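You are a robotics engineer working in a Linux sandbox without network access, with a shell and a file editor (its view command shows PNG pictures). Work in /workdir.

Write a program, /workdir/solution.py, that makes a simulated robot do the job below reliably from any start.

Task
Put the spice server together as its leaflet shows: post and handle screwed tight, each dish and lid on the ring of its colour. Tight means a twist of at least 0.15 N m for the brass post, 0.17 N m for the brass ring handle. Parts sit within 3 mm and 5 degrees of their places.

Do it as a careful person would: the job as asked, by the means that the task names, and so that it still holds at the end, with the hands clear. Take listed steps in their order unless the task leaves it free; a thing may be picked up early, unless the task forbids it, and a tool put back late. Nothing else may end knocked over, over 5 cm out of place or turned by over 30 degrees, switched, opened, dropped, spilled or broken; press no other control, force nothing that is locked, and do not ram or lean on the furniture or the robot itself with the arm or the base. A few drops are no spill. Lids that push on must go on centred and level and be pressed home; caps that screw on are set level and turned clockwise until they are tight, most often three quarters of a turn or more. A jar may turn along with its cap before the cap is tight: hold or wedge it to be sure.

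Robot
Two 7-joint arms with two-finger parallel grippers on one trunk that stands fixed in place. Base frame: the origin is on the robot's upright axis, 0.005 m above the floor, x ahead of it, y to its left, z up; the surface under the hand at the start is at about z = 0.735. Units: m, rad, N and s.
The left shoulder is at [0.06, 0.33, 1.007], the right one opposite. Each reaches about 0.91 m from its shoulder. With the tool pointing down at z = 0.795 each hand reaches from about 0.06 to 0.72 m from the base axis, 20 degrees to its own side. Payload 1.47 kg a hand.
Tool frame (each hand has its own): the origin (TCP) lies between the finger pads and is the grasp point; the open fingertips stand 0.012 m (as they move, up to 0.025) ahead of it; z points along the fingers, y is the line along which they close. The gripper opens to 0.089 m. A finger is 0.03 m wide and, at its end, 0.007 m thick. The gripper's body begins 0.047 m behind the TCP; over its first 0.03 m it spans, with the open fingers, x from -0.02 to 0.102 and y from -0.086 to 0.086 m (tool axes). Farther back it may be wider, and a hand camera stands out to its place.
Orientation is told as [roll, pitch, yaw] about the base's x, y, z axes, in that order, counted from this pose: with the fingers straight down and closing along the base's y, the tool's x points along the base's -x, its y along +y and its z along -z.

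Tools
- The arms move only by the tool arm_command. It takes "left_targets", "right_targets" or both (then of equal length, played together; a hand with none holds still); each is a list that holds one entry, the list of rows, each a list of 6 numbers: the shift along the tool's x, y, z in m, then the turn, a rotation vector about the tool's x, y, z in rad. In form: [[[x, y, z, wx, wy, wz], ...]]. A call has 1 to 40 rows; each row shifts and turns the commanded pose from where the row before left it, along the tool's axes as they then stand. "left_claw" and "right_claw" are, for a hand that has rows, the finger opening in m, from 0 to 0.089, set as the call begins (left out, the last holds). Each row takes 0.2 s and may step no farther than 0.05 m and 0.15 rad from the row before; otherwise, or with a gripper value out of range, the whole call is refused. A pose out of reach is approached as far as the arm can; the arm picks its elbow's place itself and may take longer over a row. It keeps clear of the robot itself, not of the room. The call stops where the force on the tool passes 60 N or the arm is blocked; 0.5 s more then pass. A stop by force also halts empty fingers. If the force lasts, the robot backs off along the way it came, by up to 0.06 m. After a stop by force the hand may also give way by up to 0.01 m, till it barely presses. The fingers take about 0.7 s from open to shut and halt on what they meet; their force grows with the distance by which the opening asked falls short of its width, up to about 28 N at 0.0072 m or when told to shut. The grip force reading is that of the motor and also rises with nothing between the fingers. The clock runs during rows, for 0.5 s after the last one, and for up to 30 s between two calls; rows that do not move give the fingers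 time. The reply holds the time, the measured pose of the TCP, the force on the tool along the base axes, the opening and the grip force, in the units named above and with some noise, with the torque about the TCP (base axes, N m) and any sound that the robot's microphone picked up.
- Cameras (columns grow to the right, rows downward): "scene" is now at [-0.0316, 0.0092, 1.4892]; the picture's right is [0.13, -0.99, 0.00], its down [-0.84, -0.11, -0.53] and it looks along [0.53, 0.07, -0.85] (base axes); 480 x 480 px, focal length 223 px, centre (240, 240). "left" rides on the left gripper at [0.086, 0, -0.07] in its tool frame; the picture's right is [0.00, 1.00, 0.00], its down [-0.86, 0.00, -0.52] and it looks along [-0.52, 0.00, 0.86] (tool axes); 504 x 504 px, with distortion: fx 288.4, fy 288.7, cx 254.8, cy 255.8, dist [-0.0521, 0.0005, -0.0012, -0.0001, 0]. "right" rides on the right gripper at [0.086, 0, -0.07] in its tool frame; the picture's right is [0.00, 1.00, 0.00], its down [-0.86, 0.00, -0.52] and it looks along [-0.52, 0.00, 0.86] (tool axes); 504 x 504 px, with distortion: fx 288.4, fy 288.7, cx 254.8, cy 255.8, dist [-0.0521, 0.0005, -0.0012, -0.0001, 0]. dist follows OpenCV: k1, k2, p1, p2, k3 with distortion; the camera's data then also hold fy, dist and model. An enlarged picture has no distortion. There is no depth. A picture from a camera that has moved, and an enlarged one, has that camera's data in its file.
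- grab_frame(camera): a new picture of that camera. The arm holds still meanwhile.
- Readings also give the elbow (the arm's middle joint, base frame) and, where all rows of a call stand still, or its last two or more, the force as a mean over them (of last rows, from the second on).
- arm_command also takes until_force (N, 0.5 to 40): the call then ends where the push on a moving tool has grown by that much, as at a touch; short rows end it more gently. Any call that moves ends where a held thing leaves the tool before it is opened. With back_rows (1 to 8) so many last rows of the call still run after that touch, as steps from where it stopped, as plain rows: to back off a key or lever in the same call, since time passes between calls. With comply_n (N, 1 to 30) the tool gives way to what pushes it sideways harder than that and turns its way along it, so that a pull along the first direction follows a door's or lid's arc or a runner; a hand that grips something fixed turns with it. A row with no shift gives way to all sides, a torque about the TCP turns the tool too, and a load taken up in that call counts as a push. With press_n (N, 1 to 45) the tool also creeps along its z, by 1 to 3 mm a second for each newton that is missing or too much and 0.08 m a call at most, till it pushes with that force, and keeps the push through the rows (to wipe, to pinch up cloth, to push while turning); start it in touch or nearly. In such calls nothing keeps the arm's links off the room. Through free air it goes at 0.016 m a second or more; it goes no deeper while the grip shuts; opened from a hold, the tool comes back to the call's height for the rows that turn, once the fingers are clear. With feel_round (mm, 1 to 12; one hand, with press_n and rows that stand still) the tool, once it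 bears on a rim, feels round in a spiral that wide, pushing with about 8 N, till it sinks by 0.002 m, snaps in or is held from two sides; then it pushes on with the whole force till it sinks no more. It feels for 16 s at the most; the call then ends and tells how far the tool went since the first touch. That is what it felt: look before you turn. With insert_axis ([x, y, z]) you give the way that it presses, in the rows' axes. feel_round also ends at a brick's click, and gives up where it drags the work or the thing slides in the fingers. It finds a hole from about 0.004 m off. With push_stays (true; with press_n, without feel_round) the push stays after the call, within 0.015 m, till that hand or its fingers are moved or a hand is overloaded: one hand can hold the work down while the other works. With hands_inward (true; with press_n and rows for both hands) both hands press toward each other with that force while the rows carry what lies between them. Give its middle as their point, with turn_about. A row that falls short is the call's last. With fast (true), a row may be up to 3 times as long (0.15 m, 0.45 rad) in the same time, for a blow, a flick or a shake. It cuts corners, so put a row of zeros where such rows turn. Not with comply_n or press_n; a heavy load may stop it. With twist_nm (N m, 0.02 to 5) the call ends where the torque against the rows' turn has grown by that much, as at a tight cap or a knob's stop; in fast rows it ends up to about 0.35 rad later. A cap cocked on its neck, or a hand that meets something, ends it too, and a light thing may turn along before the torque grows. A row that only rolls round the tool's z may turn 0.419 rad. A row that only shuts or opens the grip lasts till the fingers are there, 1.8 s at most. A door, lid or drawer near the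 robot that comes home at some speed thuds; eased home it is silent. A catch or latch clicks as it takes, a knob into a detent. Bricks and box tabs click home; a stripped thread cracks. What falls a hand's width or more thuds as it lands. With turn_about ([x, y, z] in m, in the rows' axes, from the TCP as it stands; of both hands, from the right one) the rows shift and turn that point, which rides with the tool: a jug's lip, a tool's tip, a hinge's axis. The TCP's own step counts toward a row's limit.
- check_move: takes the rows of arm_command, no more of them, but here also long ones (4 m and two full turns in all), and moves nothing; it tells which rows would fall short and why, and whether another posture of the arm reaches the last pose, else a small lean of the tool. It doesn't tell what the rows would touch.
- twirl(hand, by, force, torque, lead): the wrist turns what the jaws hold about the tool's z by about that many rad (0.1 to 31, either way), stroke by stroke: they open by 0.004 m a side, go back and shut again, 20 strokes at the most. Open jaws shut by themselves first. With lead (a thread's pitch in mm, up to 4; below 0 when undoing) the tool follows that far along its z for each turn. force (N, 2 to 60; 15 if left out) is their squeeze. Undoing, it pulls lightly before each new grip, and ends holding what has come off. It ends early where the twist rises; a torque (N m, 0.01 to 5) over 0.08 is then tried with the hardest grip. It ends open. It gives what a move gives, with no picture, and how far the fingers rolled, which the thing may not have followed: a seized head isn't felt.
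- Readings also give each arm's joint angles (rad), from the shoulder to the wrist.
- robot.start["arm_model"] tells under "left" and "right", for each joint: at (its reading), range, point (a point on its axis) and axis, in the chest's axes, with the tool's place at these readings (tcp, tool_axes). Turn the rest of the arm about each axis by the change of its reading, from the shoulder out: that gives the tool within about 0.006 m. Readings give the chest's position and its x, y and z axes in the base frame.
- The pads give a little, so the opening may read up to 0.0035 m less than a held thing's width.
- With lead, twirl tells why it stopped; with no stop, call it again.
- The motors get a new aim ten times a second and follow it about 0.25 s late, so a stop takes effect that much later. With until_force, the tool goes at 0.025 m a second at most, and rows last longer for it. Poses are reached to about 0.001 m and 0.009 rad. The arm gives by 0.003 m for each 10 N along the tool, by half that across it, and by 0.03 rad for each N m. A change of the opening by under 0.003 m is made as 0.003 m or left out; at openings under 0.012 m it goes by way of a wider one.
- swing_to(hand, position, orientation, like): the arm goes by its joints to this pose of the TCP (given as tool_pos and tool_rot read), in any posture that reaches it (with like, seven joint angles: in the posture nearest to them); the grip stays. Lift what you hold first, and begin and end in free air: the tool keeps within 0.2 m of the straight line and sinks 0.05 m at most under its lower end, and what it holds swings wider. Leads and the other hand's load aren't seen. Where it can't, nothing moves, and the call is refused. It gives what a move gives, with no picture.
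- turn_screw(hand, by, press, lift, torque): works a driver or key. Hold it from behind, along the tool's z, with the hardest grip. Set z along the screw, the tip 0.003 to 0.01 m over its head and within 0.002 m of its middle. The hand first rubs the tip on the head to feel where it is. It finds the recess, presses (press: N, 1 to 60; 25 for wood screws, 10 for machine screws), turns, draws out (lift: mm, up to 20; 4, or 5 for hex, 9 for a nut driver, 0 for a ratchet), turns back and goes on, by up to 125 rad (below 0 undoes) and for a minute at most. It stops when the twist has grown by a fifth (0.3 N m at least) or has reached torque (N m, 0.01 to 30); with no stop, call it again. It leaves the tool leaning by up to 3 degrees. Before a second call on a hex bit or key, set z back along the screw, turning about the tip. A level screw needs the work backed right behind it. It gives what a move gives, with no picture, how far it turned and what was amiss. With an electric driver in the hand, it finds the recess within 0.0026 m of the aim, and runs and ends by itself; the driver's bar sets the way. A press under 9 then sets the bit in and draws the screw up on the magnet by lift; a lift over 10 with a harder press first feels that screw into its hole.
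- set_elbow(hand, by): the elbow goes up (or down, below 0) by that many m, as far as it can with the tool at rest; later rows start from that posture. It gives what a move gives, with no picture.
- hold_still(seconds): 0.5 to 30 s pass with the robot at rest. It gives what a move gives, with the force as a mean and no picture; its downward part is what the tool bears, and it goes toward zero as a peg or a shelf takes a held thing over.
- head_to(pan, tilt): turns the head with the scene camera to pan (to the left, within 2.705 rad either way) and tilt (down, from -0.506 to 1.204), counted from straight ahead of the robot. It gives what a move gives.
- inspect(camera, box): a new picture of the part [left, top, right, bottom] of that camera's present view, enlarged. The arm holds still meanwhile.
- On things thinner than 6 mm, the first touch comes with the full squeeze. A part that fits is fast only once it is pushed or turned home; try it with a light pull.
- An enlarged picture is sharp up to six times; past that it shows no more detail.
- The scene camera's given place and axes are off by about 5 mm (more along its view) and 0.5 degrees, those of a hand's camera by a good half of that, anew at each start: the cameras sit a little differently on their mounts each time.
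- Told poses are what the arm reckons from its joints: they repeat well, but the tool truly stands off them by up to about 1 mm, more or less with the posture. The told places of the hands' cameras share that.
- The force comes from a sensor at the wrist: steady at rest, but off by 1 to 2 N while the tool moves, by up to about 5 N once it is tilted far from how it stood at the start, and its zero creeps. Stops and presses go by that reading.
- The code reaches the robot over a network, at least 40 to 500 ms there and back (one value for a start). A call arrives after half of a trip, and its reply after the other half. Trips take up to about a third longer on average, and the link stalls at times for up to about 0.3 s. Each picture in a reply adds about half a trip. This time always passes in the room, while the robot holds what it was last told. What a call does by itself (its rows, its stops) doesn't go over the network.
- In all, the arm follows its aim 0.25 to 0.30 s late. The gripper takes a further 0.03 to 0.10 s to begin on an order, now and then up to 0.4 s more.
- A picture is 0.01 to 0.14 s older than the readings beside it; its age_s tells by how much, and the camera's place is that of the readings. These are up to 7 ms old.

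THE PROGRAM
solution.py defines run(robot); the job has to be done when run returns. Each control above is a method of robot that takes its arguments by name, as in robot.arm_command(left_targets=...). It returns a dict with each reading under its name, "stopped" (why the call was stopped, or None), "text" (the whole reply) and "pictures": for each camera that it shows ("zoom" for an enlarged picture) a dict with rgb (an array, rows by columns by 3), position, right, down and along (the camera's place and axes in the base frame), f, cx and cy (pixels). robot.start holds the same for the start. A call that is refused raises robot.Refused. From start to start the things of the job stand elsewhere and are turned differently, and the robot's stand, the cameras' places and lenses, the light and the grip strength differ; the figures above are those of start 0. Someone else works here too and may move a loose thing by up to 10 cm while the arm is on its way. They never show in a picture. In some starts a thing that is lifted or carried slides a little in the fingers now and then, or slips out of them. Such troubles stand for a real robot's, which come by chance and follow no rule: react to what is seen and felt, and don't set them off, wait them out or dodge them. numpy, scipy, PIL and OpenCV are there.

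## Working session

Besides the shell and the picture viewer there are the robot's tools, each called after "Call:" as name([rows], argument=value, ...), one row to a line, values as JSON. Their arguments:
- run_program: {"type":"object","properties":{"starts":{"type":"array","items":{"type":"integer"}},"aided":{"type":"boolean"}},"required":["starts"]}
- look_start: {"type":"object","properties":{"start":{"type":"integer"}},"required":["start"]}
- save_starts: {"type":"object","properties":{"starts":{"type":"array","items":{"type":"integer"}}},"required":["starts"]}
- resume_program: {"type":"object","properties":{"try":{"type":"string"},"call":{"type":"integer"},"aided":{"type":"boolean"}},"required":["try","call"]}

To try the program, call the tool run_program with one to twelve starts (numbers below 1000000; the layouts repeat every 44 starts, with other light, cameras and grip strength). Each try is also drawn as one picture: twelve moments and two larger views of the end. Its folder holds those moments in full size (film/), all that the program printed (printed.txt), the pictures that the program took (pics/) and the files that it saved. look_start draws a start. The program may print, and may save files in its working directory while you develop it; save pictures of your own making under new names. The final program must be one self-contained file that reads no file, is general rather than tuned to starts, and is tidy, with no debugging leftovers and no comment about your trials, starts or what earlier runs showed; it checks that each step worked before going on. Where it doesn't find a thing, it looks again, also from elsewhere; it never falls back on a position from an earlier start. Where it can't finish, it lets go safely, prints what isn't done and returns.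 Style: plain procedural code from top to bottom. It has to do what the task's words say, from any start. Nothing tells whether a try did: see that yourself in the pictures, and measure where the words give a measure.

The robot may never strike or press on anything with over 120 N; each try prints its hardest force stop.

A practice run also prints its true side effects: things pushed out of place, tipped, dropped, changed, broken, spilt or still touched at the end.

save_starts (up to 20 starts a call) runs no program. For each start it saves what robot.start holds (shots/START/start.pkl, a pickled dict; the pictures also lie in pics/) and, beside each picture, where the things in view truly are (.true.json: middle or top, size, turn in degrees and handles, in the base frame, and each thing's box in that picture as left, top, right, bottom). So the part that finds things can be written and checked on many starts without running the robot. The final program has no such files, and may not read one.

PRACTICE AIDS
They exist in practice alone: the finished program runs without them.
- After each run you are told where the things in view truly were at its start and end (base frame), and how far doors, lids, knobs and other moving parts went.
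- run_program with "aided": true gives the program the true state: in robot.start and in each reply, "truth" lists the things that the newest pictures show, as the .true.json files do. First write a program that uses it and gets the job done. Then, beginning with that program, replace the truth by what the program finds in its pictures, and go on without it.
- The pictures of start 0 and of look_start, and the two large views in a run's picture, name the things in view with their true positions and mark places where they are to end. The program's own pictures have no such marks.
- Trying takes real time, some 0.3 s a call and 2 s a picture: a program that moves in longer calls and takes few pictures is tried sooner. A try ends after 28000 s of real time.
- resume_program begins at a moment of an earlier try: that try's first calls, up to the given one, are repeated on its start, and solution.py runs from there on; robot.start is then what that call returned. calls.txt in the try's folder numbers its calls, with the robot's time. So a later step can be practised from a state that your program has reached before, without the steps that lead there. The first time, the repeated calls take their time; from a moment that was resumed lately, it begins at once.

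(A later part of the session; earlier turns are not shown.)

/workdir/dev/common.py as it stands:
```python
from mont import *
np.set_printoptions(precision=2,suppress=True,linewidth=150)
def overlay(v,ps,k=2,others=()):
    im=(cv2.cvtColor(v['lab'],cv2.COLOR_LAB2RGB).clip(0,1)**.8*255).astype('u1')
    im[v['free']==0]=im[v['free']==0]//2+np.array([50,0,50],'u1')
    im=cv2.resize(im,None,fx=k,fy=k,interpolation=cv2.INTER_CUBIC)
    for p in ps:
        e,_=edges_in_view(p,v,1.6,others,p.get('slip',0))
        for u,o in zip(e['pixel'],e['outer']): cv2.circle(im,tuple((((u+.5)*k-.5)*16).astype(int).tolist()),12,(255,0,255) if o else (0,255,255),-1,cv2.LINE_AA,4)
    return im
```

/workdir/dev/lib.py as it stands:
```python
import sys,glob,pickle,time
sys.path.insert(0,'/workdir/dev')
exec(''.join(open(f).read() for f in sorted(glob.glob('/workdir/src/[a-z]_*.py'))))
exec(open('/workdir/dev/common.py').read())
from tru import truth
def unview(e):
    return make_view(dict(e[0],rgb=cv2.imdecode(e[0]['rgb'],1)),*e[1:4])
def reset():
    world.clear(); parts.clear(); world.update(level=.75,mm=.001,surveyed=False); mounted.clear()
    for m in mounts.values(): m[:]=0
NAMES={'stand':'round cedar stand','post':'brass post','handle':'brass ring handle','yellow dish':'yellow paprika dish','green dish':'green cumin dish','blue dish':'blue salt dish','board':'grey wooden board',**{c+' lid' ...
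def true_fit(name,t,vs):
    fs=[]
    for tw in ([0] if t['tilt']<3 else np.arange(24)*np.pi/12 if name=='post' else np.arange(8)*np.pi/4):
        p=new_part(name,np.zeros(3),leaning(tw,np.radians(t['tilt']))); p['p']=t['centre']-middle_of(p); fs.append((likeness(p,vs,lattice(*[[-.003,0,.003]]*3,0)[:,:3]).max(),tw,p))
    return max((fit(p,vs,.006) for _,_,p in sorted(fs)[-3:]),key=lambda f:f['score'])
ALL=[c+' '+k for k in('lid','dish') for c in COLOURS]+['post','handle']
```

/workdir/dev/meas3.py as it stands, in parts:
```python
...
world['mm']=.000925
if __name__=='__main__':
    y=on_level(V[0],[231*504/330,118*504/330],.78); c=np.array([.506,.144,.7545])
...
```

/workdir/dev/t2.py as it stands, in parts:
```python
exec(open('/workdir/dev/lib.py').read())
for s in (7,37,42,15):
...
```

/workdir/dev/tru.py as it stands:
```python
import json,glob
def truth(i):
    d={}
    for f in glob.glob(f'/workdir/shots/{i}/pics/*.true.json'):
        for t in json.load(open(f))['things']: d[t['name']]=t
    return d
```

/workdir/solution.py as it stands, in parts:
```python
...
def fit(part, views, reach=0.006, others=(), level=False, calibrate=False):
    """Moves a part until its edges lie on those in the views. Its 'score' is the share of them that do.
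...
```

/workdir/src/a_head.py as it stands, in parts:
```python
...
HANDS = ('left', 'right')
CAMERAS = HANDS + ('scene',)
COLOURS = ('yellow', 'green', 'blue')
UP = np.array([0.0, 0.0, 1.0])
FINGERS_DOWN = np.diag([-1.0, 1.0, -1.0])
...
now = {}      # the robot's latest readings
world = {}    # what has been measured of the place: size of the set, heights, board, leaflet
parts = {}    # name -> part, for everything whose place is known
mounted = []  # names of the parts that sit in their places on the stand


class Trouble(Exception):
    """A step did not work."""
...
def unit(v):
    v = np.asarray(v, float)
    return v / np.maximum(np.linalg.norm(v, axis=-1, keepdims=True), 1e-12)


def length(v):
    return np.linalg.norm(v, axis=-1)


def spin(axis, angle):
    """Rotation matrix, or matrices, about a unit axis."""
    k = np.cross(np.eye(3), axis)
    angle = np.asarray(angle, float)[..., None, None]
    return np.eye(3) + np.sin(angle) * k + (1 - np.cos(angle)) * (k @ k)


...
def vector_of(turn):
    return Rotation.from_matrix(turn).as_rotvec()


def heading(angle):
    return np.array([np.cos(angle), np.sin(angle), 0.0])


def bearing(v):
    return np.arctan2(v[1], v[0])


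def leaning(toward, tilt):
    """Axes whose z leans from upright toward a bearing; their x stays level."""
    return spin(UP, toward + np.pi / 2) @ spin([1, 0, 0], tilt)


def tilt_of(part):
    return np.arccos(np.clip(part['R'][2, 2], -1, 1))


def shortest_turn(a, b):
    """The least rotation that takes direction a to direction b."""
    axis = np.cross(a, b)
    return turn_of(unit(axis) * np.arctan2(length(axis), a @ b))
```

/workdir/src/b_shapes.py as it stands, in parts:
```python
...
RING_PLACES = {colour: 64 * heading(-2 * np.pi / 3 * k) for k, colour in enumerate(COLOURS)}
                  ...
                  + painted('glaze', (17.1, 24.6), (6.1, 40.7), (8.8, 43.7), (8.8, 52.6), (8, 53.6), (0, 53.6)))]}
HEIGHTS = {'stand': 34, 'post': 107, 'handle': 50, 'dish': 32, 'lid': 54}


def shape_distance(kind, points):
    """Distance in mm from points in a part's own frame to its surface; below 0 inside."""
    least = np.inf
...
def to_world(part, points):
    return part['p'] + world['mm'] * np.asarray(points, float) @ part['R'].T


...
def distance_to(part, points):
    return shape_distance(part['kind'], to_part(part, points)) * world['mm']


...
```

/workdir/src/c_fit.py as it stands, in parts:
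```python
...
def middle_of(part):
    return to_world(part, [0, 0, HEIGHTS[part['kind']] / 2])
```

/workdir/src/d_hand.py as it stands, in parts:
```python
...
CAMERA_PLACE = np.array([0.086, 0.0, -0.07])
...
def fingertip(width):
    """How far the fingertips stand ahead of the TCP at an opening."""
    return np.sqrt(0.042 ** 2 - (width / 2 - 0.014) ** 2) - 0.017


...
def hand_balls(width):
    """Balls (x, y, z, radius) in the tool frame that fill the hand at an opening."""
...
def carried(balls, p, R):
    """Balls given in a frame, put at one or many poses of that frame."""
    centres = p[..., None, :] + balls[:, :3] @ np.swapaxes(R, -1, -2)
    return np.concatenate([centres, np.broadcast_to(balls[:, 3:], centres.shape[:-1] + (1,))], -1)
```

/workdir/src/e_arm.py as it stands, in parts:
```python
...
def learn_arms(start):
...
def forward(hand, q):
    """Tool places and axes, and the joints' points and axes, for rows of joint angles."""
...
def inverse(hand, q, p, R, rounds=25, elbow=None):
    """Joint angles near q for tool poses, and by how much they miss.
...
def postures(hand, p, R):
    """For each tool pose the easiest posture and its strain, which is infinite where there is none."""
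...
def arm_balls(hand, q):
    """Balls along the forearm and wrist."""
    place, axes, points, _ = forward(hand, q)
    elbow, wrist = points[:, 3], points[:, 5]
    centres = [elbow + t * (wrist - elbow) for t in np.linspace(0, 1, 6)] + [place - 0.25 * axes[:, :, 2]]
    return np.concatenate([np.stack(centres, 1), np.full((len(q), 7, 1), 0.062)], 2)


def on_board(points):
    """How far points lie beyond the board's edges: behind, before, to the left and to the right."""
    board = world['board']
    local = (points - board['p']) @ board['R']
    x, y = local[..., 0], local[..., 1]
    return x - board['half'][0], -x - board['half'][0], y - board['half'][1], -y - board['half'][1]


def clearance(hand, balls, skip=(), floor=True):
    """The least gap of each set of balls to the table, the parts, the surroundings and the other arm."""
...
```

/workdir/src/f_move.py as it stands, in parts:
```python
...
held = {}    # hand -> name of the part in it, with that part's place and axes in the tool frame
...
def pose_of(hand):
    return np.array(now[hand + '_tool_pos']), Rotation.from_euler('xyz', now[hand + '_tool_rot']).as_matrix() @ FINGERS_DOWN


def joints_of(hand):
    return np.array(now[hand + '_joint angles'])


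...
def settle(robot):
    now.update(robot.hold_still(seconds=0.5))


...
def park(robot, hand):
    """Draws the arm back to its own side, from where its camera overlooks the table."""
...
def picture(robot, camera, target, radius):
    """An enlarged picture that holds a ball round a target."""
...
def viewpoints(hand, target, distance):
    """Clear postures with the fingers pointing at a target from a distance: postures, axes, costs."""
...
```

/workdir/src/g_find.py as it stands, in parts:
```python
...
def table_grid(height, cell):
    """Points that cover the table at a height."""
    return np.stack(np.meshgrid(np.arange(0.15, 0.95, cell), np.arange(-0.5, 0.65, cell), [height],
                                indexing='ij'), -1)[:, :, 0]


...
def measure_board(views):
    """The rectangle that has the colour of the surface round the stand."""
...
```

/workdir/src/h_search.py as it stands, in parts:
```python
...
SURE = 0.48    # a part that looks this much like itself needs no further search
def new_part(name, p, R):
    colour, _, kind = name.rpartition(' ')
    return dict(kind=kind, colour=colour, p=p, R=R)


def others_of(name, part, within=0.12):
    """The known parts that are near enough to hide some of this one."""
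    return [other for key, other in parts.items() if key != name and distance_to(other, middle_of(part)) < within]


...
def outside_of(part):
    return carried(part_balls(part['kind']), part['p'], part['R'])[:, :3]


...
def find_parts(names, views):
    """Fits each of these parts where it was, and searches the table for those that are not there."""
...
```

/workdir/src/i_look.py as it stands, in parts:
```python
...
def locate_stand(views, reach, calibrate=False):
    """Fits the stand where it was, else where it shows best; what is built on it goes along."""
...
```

```bash
cd /workdir && cat >> src/i_look.py <<'E'
def survey(robot, closely=False):
    """Draws both arms back and finds every part anew; what is missing is looked for from nearer by."""
    for hand in HANDS:
        park(robot, hand)
    settle(robot)
    board = world['board']
    halves = [board['p'] + board['R'] @ [0.02, side * 0.17, 0] for side in (1, -1)]
    views = [picture(robot, camera, half, 0.28) for camera in CAMERAS for half in halves]
    locate_stand(views, 0.006)
    measure_board(views)
    names = [name for name in ORDER if name not in tight and name not in map(base_of, mounted)]
    find_parts(names, views)
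    if closely or any(name not in parts or parts[name]['sure'] < 0.8 * SURE for name in names):
        world['surveyed'] = False
        for hand, half in zip(HANDS, halves):
            for shift in (-0.1, 0.12):
                target = half + shift * board['R'][:, 0]
                q, _, cost = viewpoints(hand, target, 0.24)
                if len(q):
                    travel(robot, hand, q[np.argmin(cost + chance.random(len(q)))])
                    settle(robot)
                    views.append(picture(robot, hand, target, 0.3))
            park(robot, hand)
        find_parts(names, views)
    world['surveyed'] = True
    mounted[:] = [name for name in ORDER if name not in names or in_place(name, 0.0028)]


def seat_of(name):
    """Where a part's foot belongs, and how far above that it first meets its seat."""
    colour, _, kind = name.rpartition(' ')
    seat, entry = SEATS[kind]
    return to_world(parts['stand'], RING_PLACES.get(colour, 0) + seat * UP), (entry - seat) * world['mm']


def base_of(name):
    """The part that this one goes on."""
    return 'post' if name == 'handle' else name.replace('lid', 'dish') if 'lid' in name else 'stand'


def in_place(name, tolerance):
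    if name not in parts:
        return False
    seat, entry = seat_of(name)
    off = parts[name]['p'] - seat
    highest = entry if name in THREADS else tolerance
    return length(off[:2]) < tolerance and -0.004 < off[2] < highest and tilt_of(parts[name]) < np.radians(4.5)


def refit(name, part, views, reach, level=False, hiding=()):
    """Fits a part near where it is thought to be."""
    found = fit(part, views, reach, others_of(name, part) + list(hiding), level)
    print('    refit', name, round(found['score'], 2), round(found['coat'], 2), round(found['seen'], 2), np.round(1e3 * (found['p'] - part['p']), 1), round(np.degrees(length(vector_of(found['R'] @ part['R'].T))), 1), views[-1]['id'])
    if found['score'] < 0.35 or found['coat'] < 0.5:
        raise Trouble(f'the {name} is not where it was')
    return found


E
cat > src/j_plan.py <<'E'
# ---------------------------------------------------------------- planning grips

GRIPS = {'post': (83, 25.6), 'handle': (31.2, 38.2), 'dish': (26.5, 58.2), 'lid': (48.2, 17.6)}    # height, width in mm
PAD_SPOTS = ((0, 12), (0, 8), (6, 8), (-6, 8), (0, 5.2), (9, 5.5), (-9, 5.5), (0, 4), (10.5, 4), (-10.5, 4))
HOVER = 0.06    # the hand comes straight down, and goes straight up, by this much


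def grip_width(kind):
    return GRIPS[kind][1] * world['mm']


def open_width(kind):
    return grip_width(kind) + 0.014


def tool_for(grip, p, R):
    """The tool poses that put a gripped part at poses p, R."""
    axes = R @ np.swapaxes(grip['R'], -1, -2)
    return p - (axes @ grip['p'][..., None])[..., 0], axes


def part_in(hand):
    """The part in a hand, where it is now."""
    p, R = pose_of(hand)
    return new_part(held[hand]['name'], p + R @ held[hand]['p'], R @ held[hand]['R'])


def note_grip(hand, name, part):
    p, R = pose_of(hand)
    held[hand] = dict(name=name, kind=part['kind'], p=(part['p'] - p) @ R, R=R.T @ part['R'])


def floor_gap(hand, kind, p, R):
    """The gap from the hand to the table and the surroundings, with the fingers open or shut."""
    balls = np.vstack([hand_balls(open_width(kind)), hand_balls(grip_width(kind))])
    balls[:, 3] *= 1.15
    return clearance(hand, carried(balls, p, R), skip=list(parts))


def room_for(hand, name, grip, p, R):
    """The gap that the open hand keeps on its way down to tool poses; zero where it can't go."""
    kind = grip['kind']
    gap = np.where(floor_gap(hand, kind, p, R) > 0.001, 0.1, 0)
    for width, rise in [(grip_width(kind) + 0.003, 0)] + [(open_width(kind), rise) for rise in np.linspace(0, HOVER, 5)]:
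        k = np.flatnonzero(gap > 0.003)
        balls = carried(hand_balls(width), p[k] + rise * UP, R[k])
        own = ((balls[..., :3] - p[k, None]) @ R[k] - grip['p'][k, None]) @ grip['R'][k] / world['mm']
        clear = (shape_distance(kind, own) * world['mm'] - balls[..., 3]).min(1) > 0.0008
        gap[k] = np.minimum(gap[k], clearance(hand, balls, skip=[name], floor=False)) * clear
    return gap * (gap > 0.003)


def rate(hand, name, grip, p, R):
    """For tool poses at a part: the postures that hover over them, and what each costs."""
    gap = room_for(hand, name, grip, p, R)
    k = np.flatnonzero(gap)
    q, cost = np.zeros((len(p), 7)), np.full(len(p), np.inf)
    if len(k):
        q[k], strain = postures(hand, p[k] + HOVER * UP, R[k])
        low, miss = inverse(hand, q[k], p[k], R[k], 8)
        fine = (miss < 3e-4) & (low[:, 3] > 0.6) & (clearance(hand, arm_balls(hand, low)) > 0.012)
        cost[k] = np.where(fine, strain + 2 * np.maximum(0, 1 - gap[k] / 0.016) ** 2, np.inf)
    return q, cost


def some_of(grip, k):
    return dict(grip, p=grip['p'][k], R=grip['R'][k])


def grips_on(hand, name):
    """For each slant of the hand to a part's axis, the best grip on the part as it lies: grips, postures, costs."""
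    part = parts[name]
    kind = part['kind']
    sides = np.radians([90, -90] if kind == 'handle' else np.arange(0, 360, 15))
    side, slant = (a.ravel() for a in np.meshgrid(sides, np.radians(np.arange(-104, 105, 13))))
    axes = np.swapaxes(spin(UP, side) @ spin([0, 1, 0], slant) @ FINGERS_DOWN, 1, 2)
    upward = axes @ part['R'][2]
    k = np.flatnonzero((upward[:, 2] < -0.55) & (abs(upward[:, 1]) < 0.36))
    spots = np.array([(x, 0, 1000 * fingertip(grip_width(kind)) - depth) for x, depth in PAD_SPOTS]) / 1000
    bites = np.array([min(15 - abs(x), depth) for x, depth in PAD_SPOTS])
    feet = spots - GRIPS[kind][0] * world['mm'] * axes[k, None, :, 2]
    grips = dict(kind=kind, p=feet.reshape(-1, 3), R=np.repeat(axes[k], len(spots), 0))
    room = room_for(hand, name, grips, *tool_for(grips, part['p'], part['R'])).reshape(len(k), len(spots))
    spot = np.argmax((room > 0) * (np.minimum(room, 0.008) * 500 + bites), 1)
    grips = some_of(grips, np.arange(len(k)) * len(spots) + spot)
    q, cost = rate(hand, name, grips, *tool_for(grips, part['p'], part['R']))
    end_on = abs(np.sum(unit(spots[spot] - CAMERA_PLACE) * grips['R'][:, :, 2], 1)) > 0.9
    cost += (1.2 * (1 + upward[k, 2]) + 4 * upward[k, 1] ** 2 + 0.25 * slant[k] ** 2 + 1.5 * end_on
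             + 3 * np.maximum(0, 1 - bites[spot] / 8) ** 2)
    best = [min(np.flatnonzero(slant[k] == a), key=lambda i: cost[i]) for a in np.unique(slant[k])]
    best = [i for i in best if np.isfinite(cost[i])]
    return some_of(grips, best), q[best], cost[best]


def plan_placing(hand, name, grip, R, goals):
    """The best way to set down a gripped part that now has axes R. A goal is a point, a tilt and a cost."""
    poses = []
    for point, tilt, price in goals:
        rested = shortest_turn(R[:, 2], leaning(bearing(R[:, 2]), tilt)[:, 2]) @ R
        for turn in spin(UP, np.arange(24) * np.pi / 12):
            part = new_part(name, np.zeros(3), turn @ rested)
            poses.append((point - [*middle_of(part)[:2], outside_of(part)[:, 2].min()], part['R'], price))
    places, axes, prices = map(np.array, zip(*poses))
    grips = dict(grip, p=np.tile(grip['p'], (len(poses), 1)), R=np.tile(grip['R'], (len(poses), 1, 1)))
    q, cost = rate(hand, name, grips, *tool_for(grips, places, axes))
    return q, cost + prices, places, axes


def plan_transfer(name, goals, variety):
    """The hand, grip and hover posture that take a part to one of the goals most easily, if any does."""
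    best, least = None, np.inf
    for hand in HANDS:
        grips, hovers, costs = grips_on(hand, name)
        costs = costs + variety * chance.random(len(costs))
        for k in np.argsort(costs):
            if costs[k] < least:
                q, cost, _, _ = plan_placing(hand, name, some_of(grips, k), parts[name]['R'], goals)
                total = costs[k] + (cost + 0.04 * abs(q - hovers[k]).sum(1)).min()
                if total < least:
                    best, least = (hand, some_of(grips, k), hovers[k]), total
    print('  plan', name, best and best[0], round(least, 2), best and np.round(np.degrees(np.arctan2(best[1]['R'][0, 2], -best[1]['R'][2, 2]))))
    return best


def board_goals(name):
    """Ways to lay a part down on the most open place of the board that both hands reach."""
    points = table_grid(world['level'], 0.01).reshape(-1, 3)
    room = np.min([distance_to(part, points + 0.01 * UP) for key, part in parts.items() if key != name], 0)
    room = np.minimum(room, -1.3 * np.max(on_board(points), 0))
    point = points[np.argmax(np.minimum(room, 0.085) - 0.1 * length(points[:, :2] - [0.42, 0.04]))]
    tilts = {'post': [91], 'handle': [104], 'dish': [0, 64], 'lid': [0, 115]}[name.split()[-1]]
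    return [(point, np.radians(tilt), 3 * k) for k, tilt in enumerate(tilts)]


E
python3 - <<'E'
p='/workdir/src/a_head.py'; s=open(p).read()
s=s.replace("UP = np.array","ORDER = ('post', 'handle', *(f'{colour} {kind}' for kind in ('dish', 'lid') for colour in COLOURS))\nUP = np.array",1)
s=s.replace("mounted = []  # names of the parts that sit in their places on the stand\n","mounted = []  # names of the parts that sit in their places on the stand\ntight = []    # names of the parts that are screwed tight\nchance = np.random.default_rng(1)    # varies a second attempt\n")
open(p,'w').write(s)
p='/workdir/src/b_shapes.py'; s=open(p).read()
s=s.replace("'dish': 32, 'lid': 54}\n","'dish': 32, 'lid': 54}\n# height over the stand's foot at which a part ends up, and at which it first meets its seat\nSEATS = {'post': (23, 34), 'handle': (122, 130.2), 'dish': (20.3, 28), 'lid': (47.7, 52.3)}\nTHREADS = {'post': (1.25, 0.22), 'handle': (1.0, 0.25)}    # pitch in mm, and the twist to reach in N m\n")
open(p,'w').write(s)
E
cat > dev/dry.py <<'E'
exec(open('/workdir/dev/lib.py').read())
def setup(s):
    reset(); tight.clear(); held.clear()
    st=pickle.load(open(f'/workdir/shots/{s}/start.pkl','rb')); now.update(st); learn_arms(st)
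    T={}
    for k in (132,88,44,0): T.update(truth(s+k))
    t=T[NAMES['stand']]; world.update(mm=t['size'][0]/200,level=t['foot_top_z'][0],surveyed=True)
    parts['stand']=dict(kind='stand',p=np.array([*t['centre'][:2],world['level']]),R=spin(UP,np.radians(t['yaw']+30)))
    t=T[NAMES['board']]; R=spin(UP,np.radians(t['yaw']+90)); b=world['board']=dict(p=np.array([*t['centre'][:2],world['level']]),R=R,half=np.array(t['size'][1::-1])/2)
    t=T.get('spice server leaflet')
    if t: y=np.radians(t['yaw']+90); world['leaflet']=dict(p=np.array([*t['centre'][:2],world['level']])-.093*heading(y),R=leaning(y+np.pi,np.radians(70)))
    else: world['leaflet']=dict(p=b['p']+R[:,0]*(b['half'][0]+.07),R=leaning(bearing(R[:,0])+np.pi,np.radians(70)))
    rng=np.random.default_rng(s)
    for n in ORDER:
        t=T.get(NAMES[n])
        if not t: continue
        c=np.array(t['centre']); k=np.argmax(on_board(c)); tw=bearing(R[:,0])+[0,np.pi,np.pi/2,-np.pi/2][k] if ' ' in n else np.radians(t['yaw'])-np.pi/2
        p=new_part(n,np.zeros(3),leaning(tw,np.radians(t['tilt']))); p['p']=c-middle_of(p); parts[n]=p
    for h in HANDS: park(None,h)
def put(h,q):
    p,R,_,_=forward(h,q[None]); now[h+'_tool_pos']=p[0]; now[h+'_tool_rot']=Rotation.from_matrix(R[0]@FINGERS_DOWN).as_euler('xyz'); now[h+'_joint angles']=q
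_travel=travel
def travel(r,h,q): put(h,q)
if __name__=='__main__':
  _p=print
  for s in map(int,sys.argv[1:]):
    setup(s); out=[]; t=time.time()
    def print(*a): out.append(f'{a[1][0]+a[1].split()[-1][0]}:{(a[2] or "-")[0]}{a[3]:.1f}/{a[4] or 0:.0f}')
    for n in ORDER:
        if n in parts:
            if not plan_transfer(n,[(seat_of(n)[0],0,0)],0): plan_transfer(n,board_goals(n),0)
        parts[n]=new_part(n,seat_of(n)[0],np.eye(3))
    _p(s,round(time.time()-t),*out,flush=True)
E
(OMP_NUM_THREADS=1 python3 dev/dry.py $(seq 0 2 43) > /tmp/a.txt 2>&1 & OMP_NUM_THREADS=1 python3 dev/dry.py $(seq 1 2 43) > /tmp/b.txt 2>&1; wait); sort -n /tmp/a.txt /tmp/b.txt | cut -c1-170
```

```text
0 20 pp:-inf/0 pp:-inf/0 hh:-inf/0 hh:-inf/0 yd:r0.4/-13 gd:l0.4/13 bd:l0.4/-13 yl:r0.2/-13 gl:r0.1/0 bl:r0.2/0
1 20 pp:l0.8/78 hh:l1.9/78 yd:l0.5/0 gd:l0.6/13 bd:l0.6/-13 yl:l0.1/0 gl:l0.1/13 bl:l0.2/13
2 19 pp:l1.1/78 hh:l2.0/91 yd:l0.5/-13 gd:l0.5/13 bd:l0.5/-13 yl:l0.0/0 gl:l0.0/0 bl:l0.1/-13
3 23 pp:l1.0/78 hh:r2.1/-78 yd:r1.3/-26 gd:l0.6/13 bd:l0.9/-26 yl:r0.3/-26 gl:l0.1/13 bl:l1.8/-52
4 21 pp:-inf/0 pp:-inf/0 hh:r1.9/104 yd:r0.5/13 gd:l0.4/13 bd:r0.8/13 yl:l0.1/0 gl:l0.0/0 bl:r0.1/0
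5 20 pp:l0.9/78 hh:l2.0/104 yd:l0.6/13 gd:l0.5/-13 bd:l0.5/13 yl:l0.0/0 gl:r0.1/0 bl:r0.0/0
6 19 pp:l0.9/-52 hh:l1.7/104 yd:l0.8/-26 gd:l0.2/13 bd:l0.5/-13 yl:r0.1/13 gl:r0.1/13 bl:l0.1/0
7 17 pp:l0.9/-65 hh:-inf/0 hh:-inf/0 yd:l0.6/-13 gd:l3.5/-52 bd:l0.5/13 yl:l0.0/0 gl:r0.2/-13 bl:r0.1/13
8 19 pp:l1.0/78 hh:l2.0/91 yd:l0.6/-13 gd:l0.6/-13 bd:l0.6/13 yl:l0.0/0 gl:l0.0/0 bl:r0.0/0
9 16 pp:l0.9/78 hh:l2.8/104 yd:l0.7/-13 gd:l0.7/13 bd:l1.7/-39 yl:l0.1/0 gl:l0.1/0 bl:r0.0/0
10 18 pp:r1.9/78 hh:r2.0/-78 yd:r0.6/-13 gd:l0.3/13 bd:l0.5/0 yl:r0.1/0 gl:r0.1/0 bl:r0.5/13
11 19 pp:l1.0/-65 hh:l2.0/104 yd:l0.5/13 gd:l1.7/-26 bd:l0.3/-13 yl:l0.1/0 gl:l0.2/-26 bl:r0.1/13
12 17 pp:l3.1/91 hh:r2.2/91 yd:l0.6/-13 gd:l0.6/13 bd:l0.5/0 yl:r0.4/-26 gl:r0.2/-13 bl:l0.1/0
13 18 pp:l0.8/-65 hh:l1.6/104 yd:l0.5/-13 gd:l0.4/13 bd:l0.8/-26 yl:l0.1/0 gl:l0.2/-26 bl:l0.2/-13
14 18 pp:-inf/0 pp:l1.6/-91 hh:l2.1/104 yd:l0.6/-13 gd:l0.5/-13 bd:l0.5/13 yl:l0.1/0 gl:l0.0/0 bl:r0.1/0
15 15 pp:r0.8/-39 hh:-inf/0 hh:-inf/0 yd:l0.2/-13 gd:l0.6/-13 bd:l0.5/-13 yl:l0.1/0 gl:l0.1/0 bl:r0.1/13
16 18 pp:l0.8/-65 hh:-inf/0 hh:-inf/0 yd:l0.4/13 gd:l0.4/13 bd:l0.4/13 yl:r0.7/-26 gl:l0.1/0 bl:r0.0/0
17 20 pp:l1.7/91 hh:r1.8/-65 yd:r0.4/-13 gd:l0.3/-13 bd:l0.4/13 yl:l0.2/-13 gl:r0.1/0 bl:l0.1/0
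18 24 pp:r1.5/91 hh:l1.9/104 yd:l0.5/13 gd:l0.5/13 bd:-inf/0 bd:l0.0/0 yl:r1.1/-52 gl:l0.1/0 bl:r1.7/-65
19 20 pp:l2.2/78 hh:l2.1/91 yd:l0.5/13 gd:l0.6/13 bd:r0.5/13 yl:l0.1/13 gl:l0.1/-13 bl:r0.1/13
20 18 pp:l1.1/91 hh:-inf/0 hh:-inf/0 yd:l0.4/13 gd:l0.7/-13 bd:r4.5/52 yl:l0.1/0 gl:l0.1/13 bl:r0.8/-39
21 20 pp:r1.1/78 hh:l2.0/78 yd:r0.6/0 gd:l0.6/13 bd:l0.6/0 yl:l0.1/0 gl:r0.1/0 bl:l0.4/-26
22 19 pp:l0.7/-52 hh:l1.6/104 yd:l0.5/-13 gd:l0.5/13 bd:l0.4/-13 yl:l0.1/0 gl:l0.1/13 bl:l0.1/0
23 19 pp:l0.9/78 hh:l1.9/-78 yd:l0.6/-13 gd:l0.7/13 bd:l0.6/-13 yl:l0.0/0 gl:l0.1/0 bl:r0.0/0
24 19 pp:r1.0/-65 hh:l1.8/91 yd:l0.5/-13 gd:l0.4/13 bd:l0.4/-13 yl:l0.1/-13 gl:l0.1/0 bl:l0.2/13
25 18 pp:-inf/0 pp:-inf/0 hh:-inf/0 hh:-inf/0 yd:l0.4/-13 gd:l0.6/13 bd:l0.5/0 yl:l0.1/0 gl:r0.1/0 bl:l0.4/-26
26 19 pp:l0.7/-65 hh:l2.6/104 yd:r0.5/-13 gd:l0.6/-13 bd:l0.6/13 yl:r0.2/-13 gl:r0.1/0 bl:r0.1/0
27 17 pp:r0.7/-52 hh:l1.8/104 yd:r0.4/-13 gd:l1.6/78 bd:l0.5/-13 yl:r0.1/13 gl:l0.1/0 bl:r0.2/-13
28 20 pp:l1.3/-65 hh:l2.4/104 yd:r0.5/0 gd:l0.6/13 bd:l0.7/-13 yl:l0.2/13 gl:r0.1/0 bl:l0.3/-26
29 17 pp:-inf/0 pp:-inf/0 hh:-inf/0 hh:-inf/0 yd:l0.4/-13 gd:l0.5/13 bd:l0.8/-26 yl:l0.1/0 gl:l0.1/0 bl:l0.1/0
30 18 pp:l0.8/-52 hh:l2.1/104 yd:l0.5/-13 gd:l0.5/-13 bd:l0.3/13 yl:l0.1/13 gl:r0.1/0 bl:r0.1/0
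31 20 pp:l0.9/-65 hh:l2.0/91 yd:l0.6/-13 gd:l0.4/13 bd:l0.5/13 yl:l0.1/13 gl:l0.1/13 bl:r0.1/0
32 19 pp:r1.0/78 hh:l1.9/78 yd:l0.6/13 gd:l0.7/13 bd:l0.6/0 yl:l0.1/13 gl:l0.1/0 bl:r0.1/0
33 16 pp:l1.3/78 hh:r2.1/104 yd:l0.6/-13 gd:l1.3/-26 bd:l0.5/13 yl:l0.1/0 gl:l0.1/13 bl:l1.1/-52
34 20 pp:l0.9/78 hh:r2.0/78 yd:l0.6/-13 gd:l0.6/-13 bd:l0.6/-13 yl:l0.1/0 gl:l0.1/0 bl:l0.1/0
35 18 pp:l1.2/78 hh:l2.4/104 yd:l0.5/-13 gd:l0.5/13 bd:l0.4/-13 yl:l0.1/0 gl:l0.2/-26 bl:l0.1/-13
36 19 pp:l0.8/-65 hh:-inf/0 hh:-inf/0 yd:l0.6/-13 gd:l0.5/0 bd:l0.7/13 yl:r0.1/0 gl:l0.1/13 bl:r0.3/-26
37 18 pp:r1.3/-39 hh:l1.8/104 yd:l0.6/13 gd:l0.5/13 bd:l1.8/0 yl:r0.1/-13 gl:l0.1/-13 bl:r1.2/-39
38 18 pp:-inf/0 pp:-inf/0 hh:l1.8/104 yd:l0.7/0 gd:l0.5/13 bd:l0.5/-13 yl:l0.2/0 gl:l0.1/0 bl:l0.7/-26
39 17 pp:-inf/0 pp:-inf/0 hh:l1.9/-78 yd:l0.6/-13 gd:l0.6/13 bd:l0.5/0 yl:r0.1/0 gl:l0.1/0 bl:l0.2/13
40 16 pp:l0.9/-52 hh:r1.8/104 yd:l1.1/-26 gd:l0.5/13 bd:l0.4/-13 yl:l0.2/13 gl:l0.1/13 bl:l0.5/-26
41 17 pp:l0.8/78 hh:l1.9/91 yd:l1.0/-26 gd:l0.5/-13 bd:l0.5/-13 yl:l0.1/0 gl:l0.1/0 bl:l0.1/0
42 15 pp:-inf/0 pp:-inf/0 hh:l1.6/104 yd:l0.5/-13 gd:l0.4/13 bd:l0.2/-13 yl:l0.0/0 gl:r0.1/0 bl:l0.1/0
43 16 pp:l1.5/-65 hh:-inf/0 hh:-inf/0 yd:l1.6/-13 gd:l0.5/13 bd:l1.4/-39 yl:r0.4/-26 gl:r0.1/13 bl:l0.8/-39
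```

```bash
cd /workdir && cat > dev/t6.py <<'E'
__name__='x'
exec(open('/workdir/dev/dry.py').read())
for s,n in [(0,'post'),(4,'post'),(25,'post'),(29,'post'),(38,'post'),(39,'post'),(42,'post')]+[(k,'handle') for k in (0,7,15,16,20,25,29,36,43)]:
    setup(s); p=parts[n]; g=to_world(p,GRIPS[n][0]*UP)
    print(s,n,round(np.degrees(tilt_of(p))),'mid',1e3*np.max(on_board(middle_of(p))).round(3),'grip out',1e3*np.max(on_board(g)).round(3),np.argmax(on_board(g)),'h',round(1e3*(g[2]-world['level']),1),'near',min((round(1e3*float(distance_to(o,g))),k) for k,o in parts.items() if k!=n),[len(grips_on(h,n)[2]) for h in HANDS],round(world['mm']*1e3,2))
E
python3 dev/t6.py
```

```text
0 post 91 mid -87.0 grip out -88.0 0 h 14.4 near (3, 'stand') [0, 0] 1.07
4 post 98 mid -8.0 grip out -38.0 1 h 2.8 near (42, 'handle') [0, 0] 1.02
25 post 91 mid -89.0 grip out -94.0 1 h 11.5 near (20, 'stand') [0, 0] 0.94
29 post 91 mid 24.0 grip out 22.0 2 h -0.5 near (85, 'blue dish') [0, 0] 1.02
38 post 91 mid -88.0 grip out -88.0 1 h 12.5 near (22, 'stand') [0, 0] 0.98
39 post 91 mid 38.0 grip out 27.0 0 h 0.5 near (53, 'stand') [0, 0] 0.94
42 post 99 mid -1.0 grip out -28.0 1 h 1.3 near (119, 'yellow dish') [0, 0] 1.02
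0 handle 87 mid 3.0 grip out -4.0 0 h 3.3 near (23, 'stand') [0, 0] 1.07
7 handle 114 mid -4.0 grip out 1.0 1 h 2.5 near (84, 'yellow dish') [0, 0] 0.99
15 handle 104 mid 23.0 grip out 19.0 3 h -6.5 near (111, 'yellow lid') [0, 0] 1.02
16 handle 86 mid 2.0 grip out -4.0 0 h 3.5 near (33, 'stand') [0, 0] 1.06
20 handle 109 mid -9.0 grip out -4.0 1 h 3.9 near (60, 'yellow dish') [0, 0] 1.03
25 handle 97 mid 13.0 grip out 14.0 3 h -3.7 near (71, 'yellow lid') [0, 0] 0.94
29 handle 110 mid 9.0 grip out 13.0 1 h 2.8 near (97, 'yellow lid') [0, 0] 1.02
36 handle 110 mid -7.0 grip out -1.0 1 h 3.9 near (83, 'yellow dish') [0, 0] 0.98
43 handle 104 mid -126.0 grip out -125.0 3 h 6.5 near (37, 'stand') [0, 0] 1.01
```

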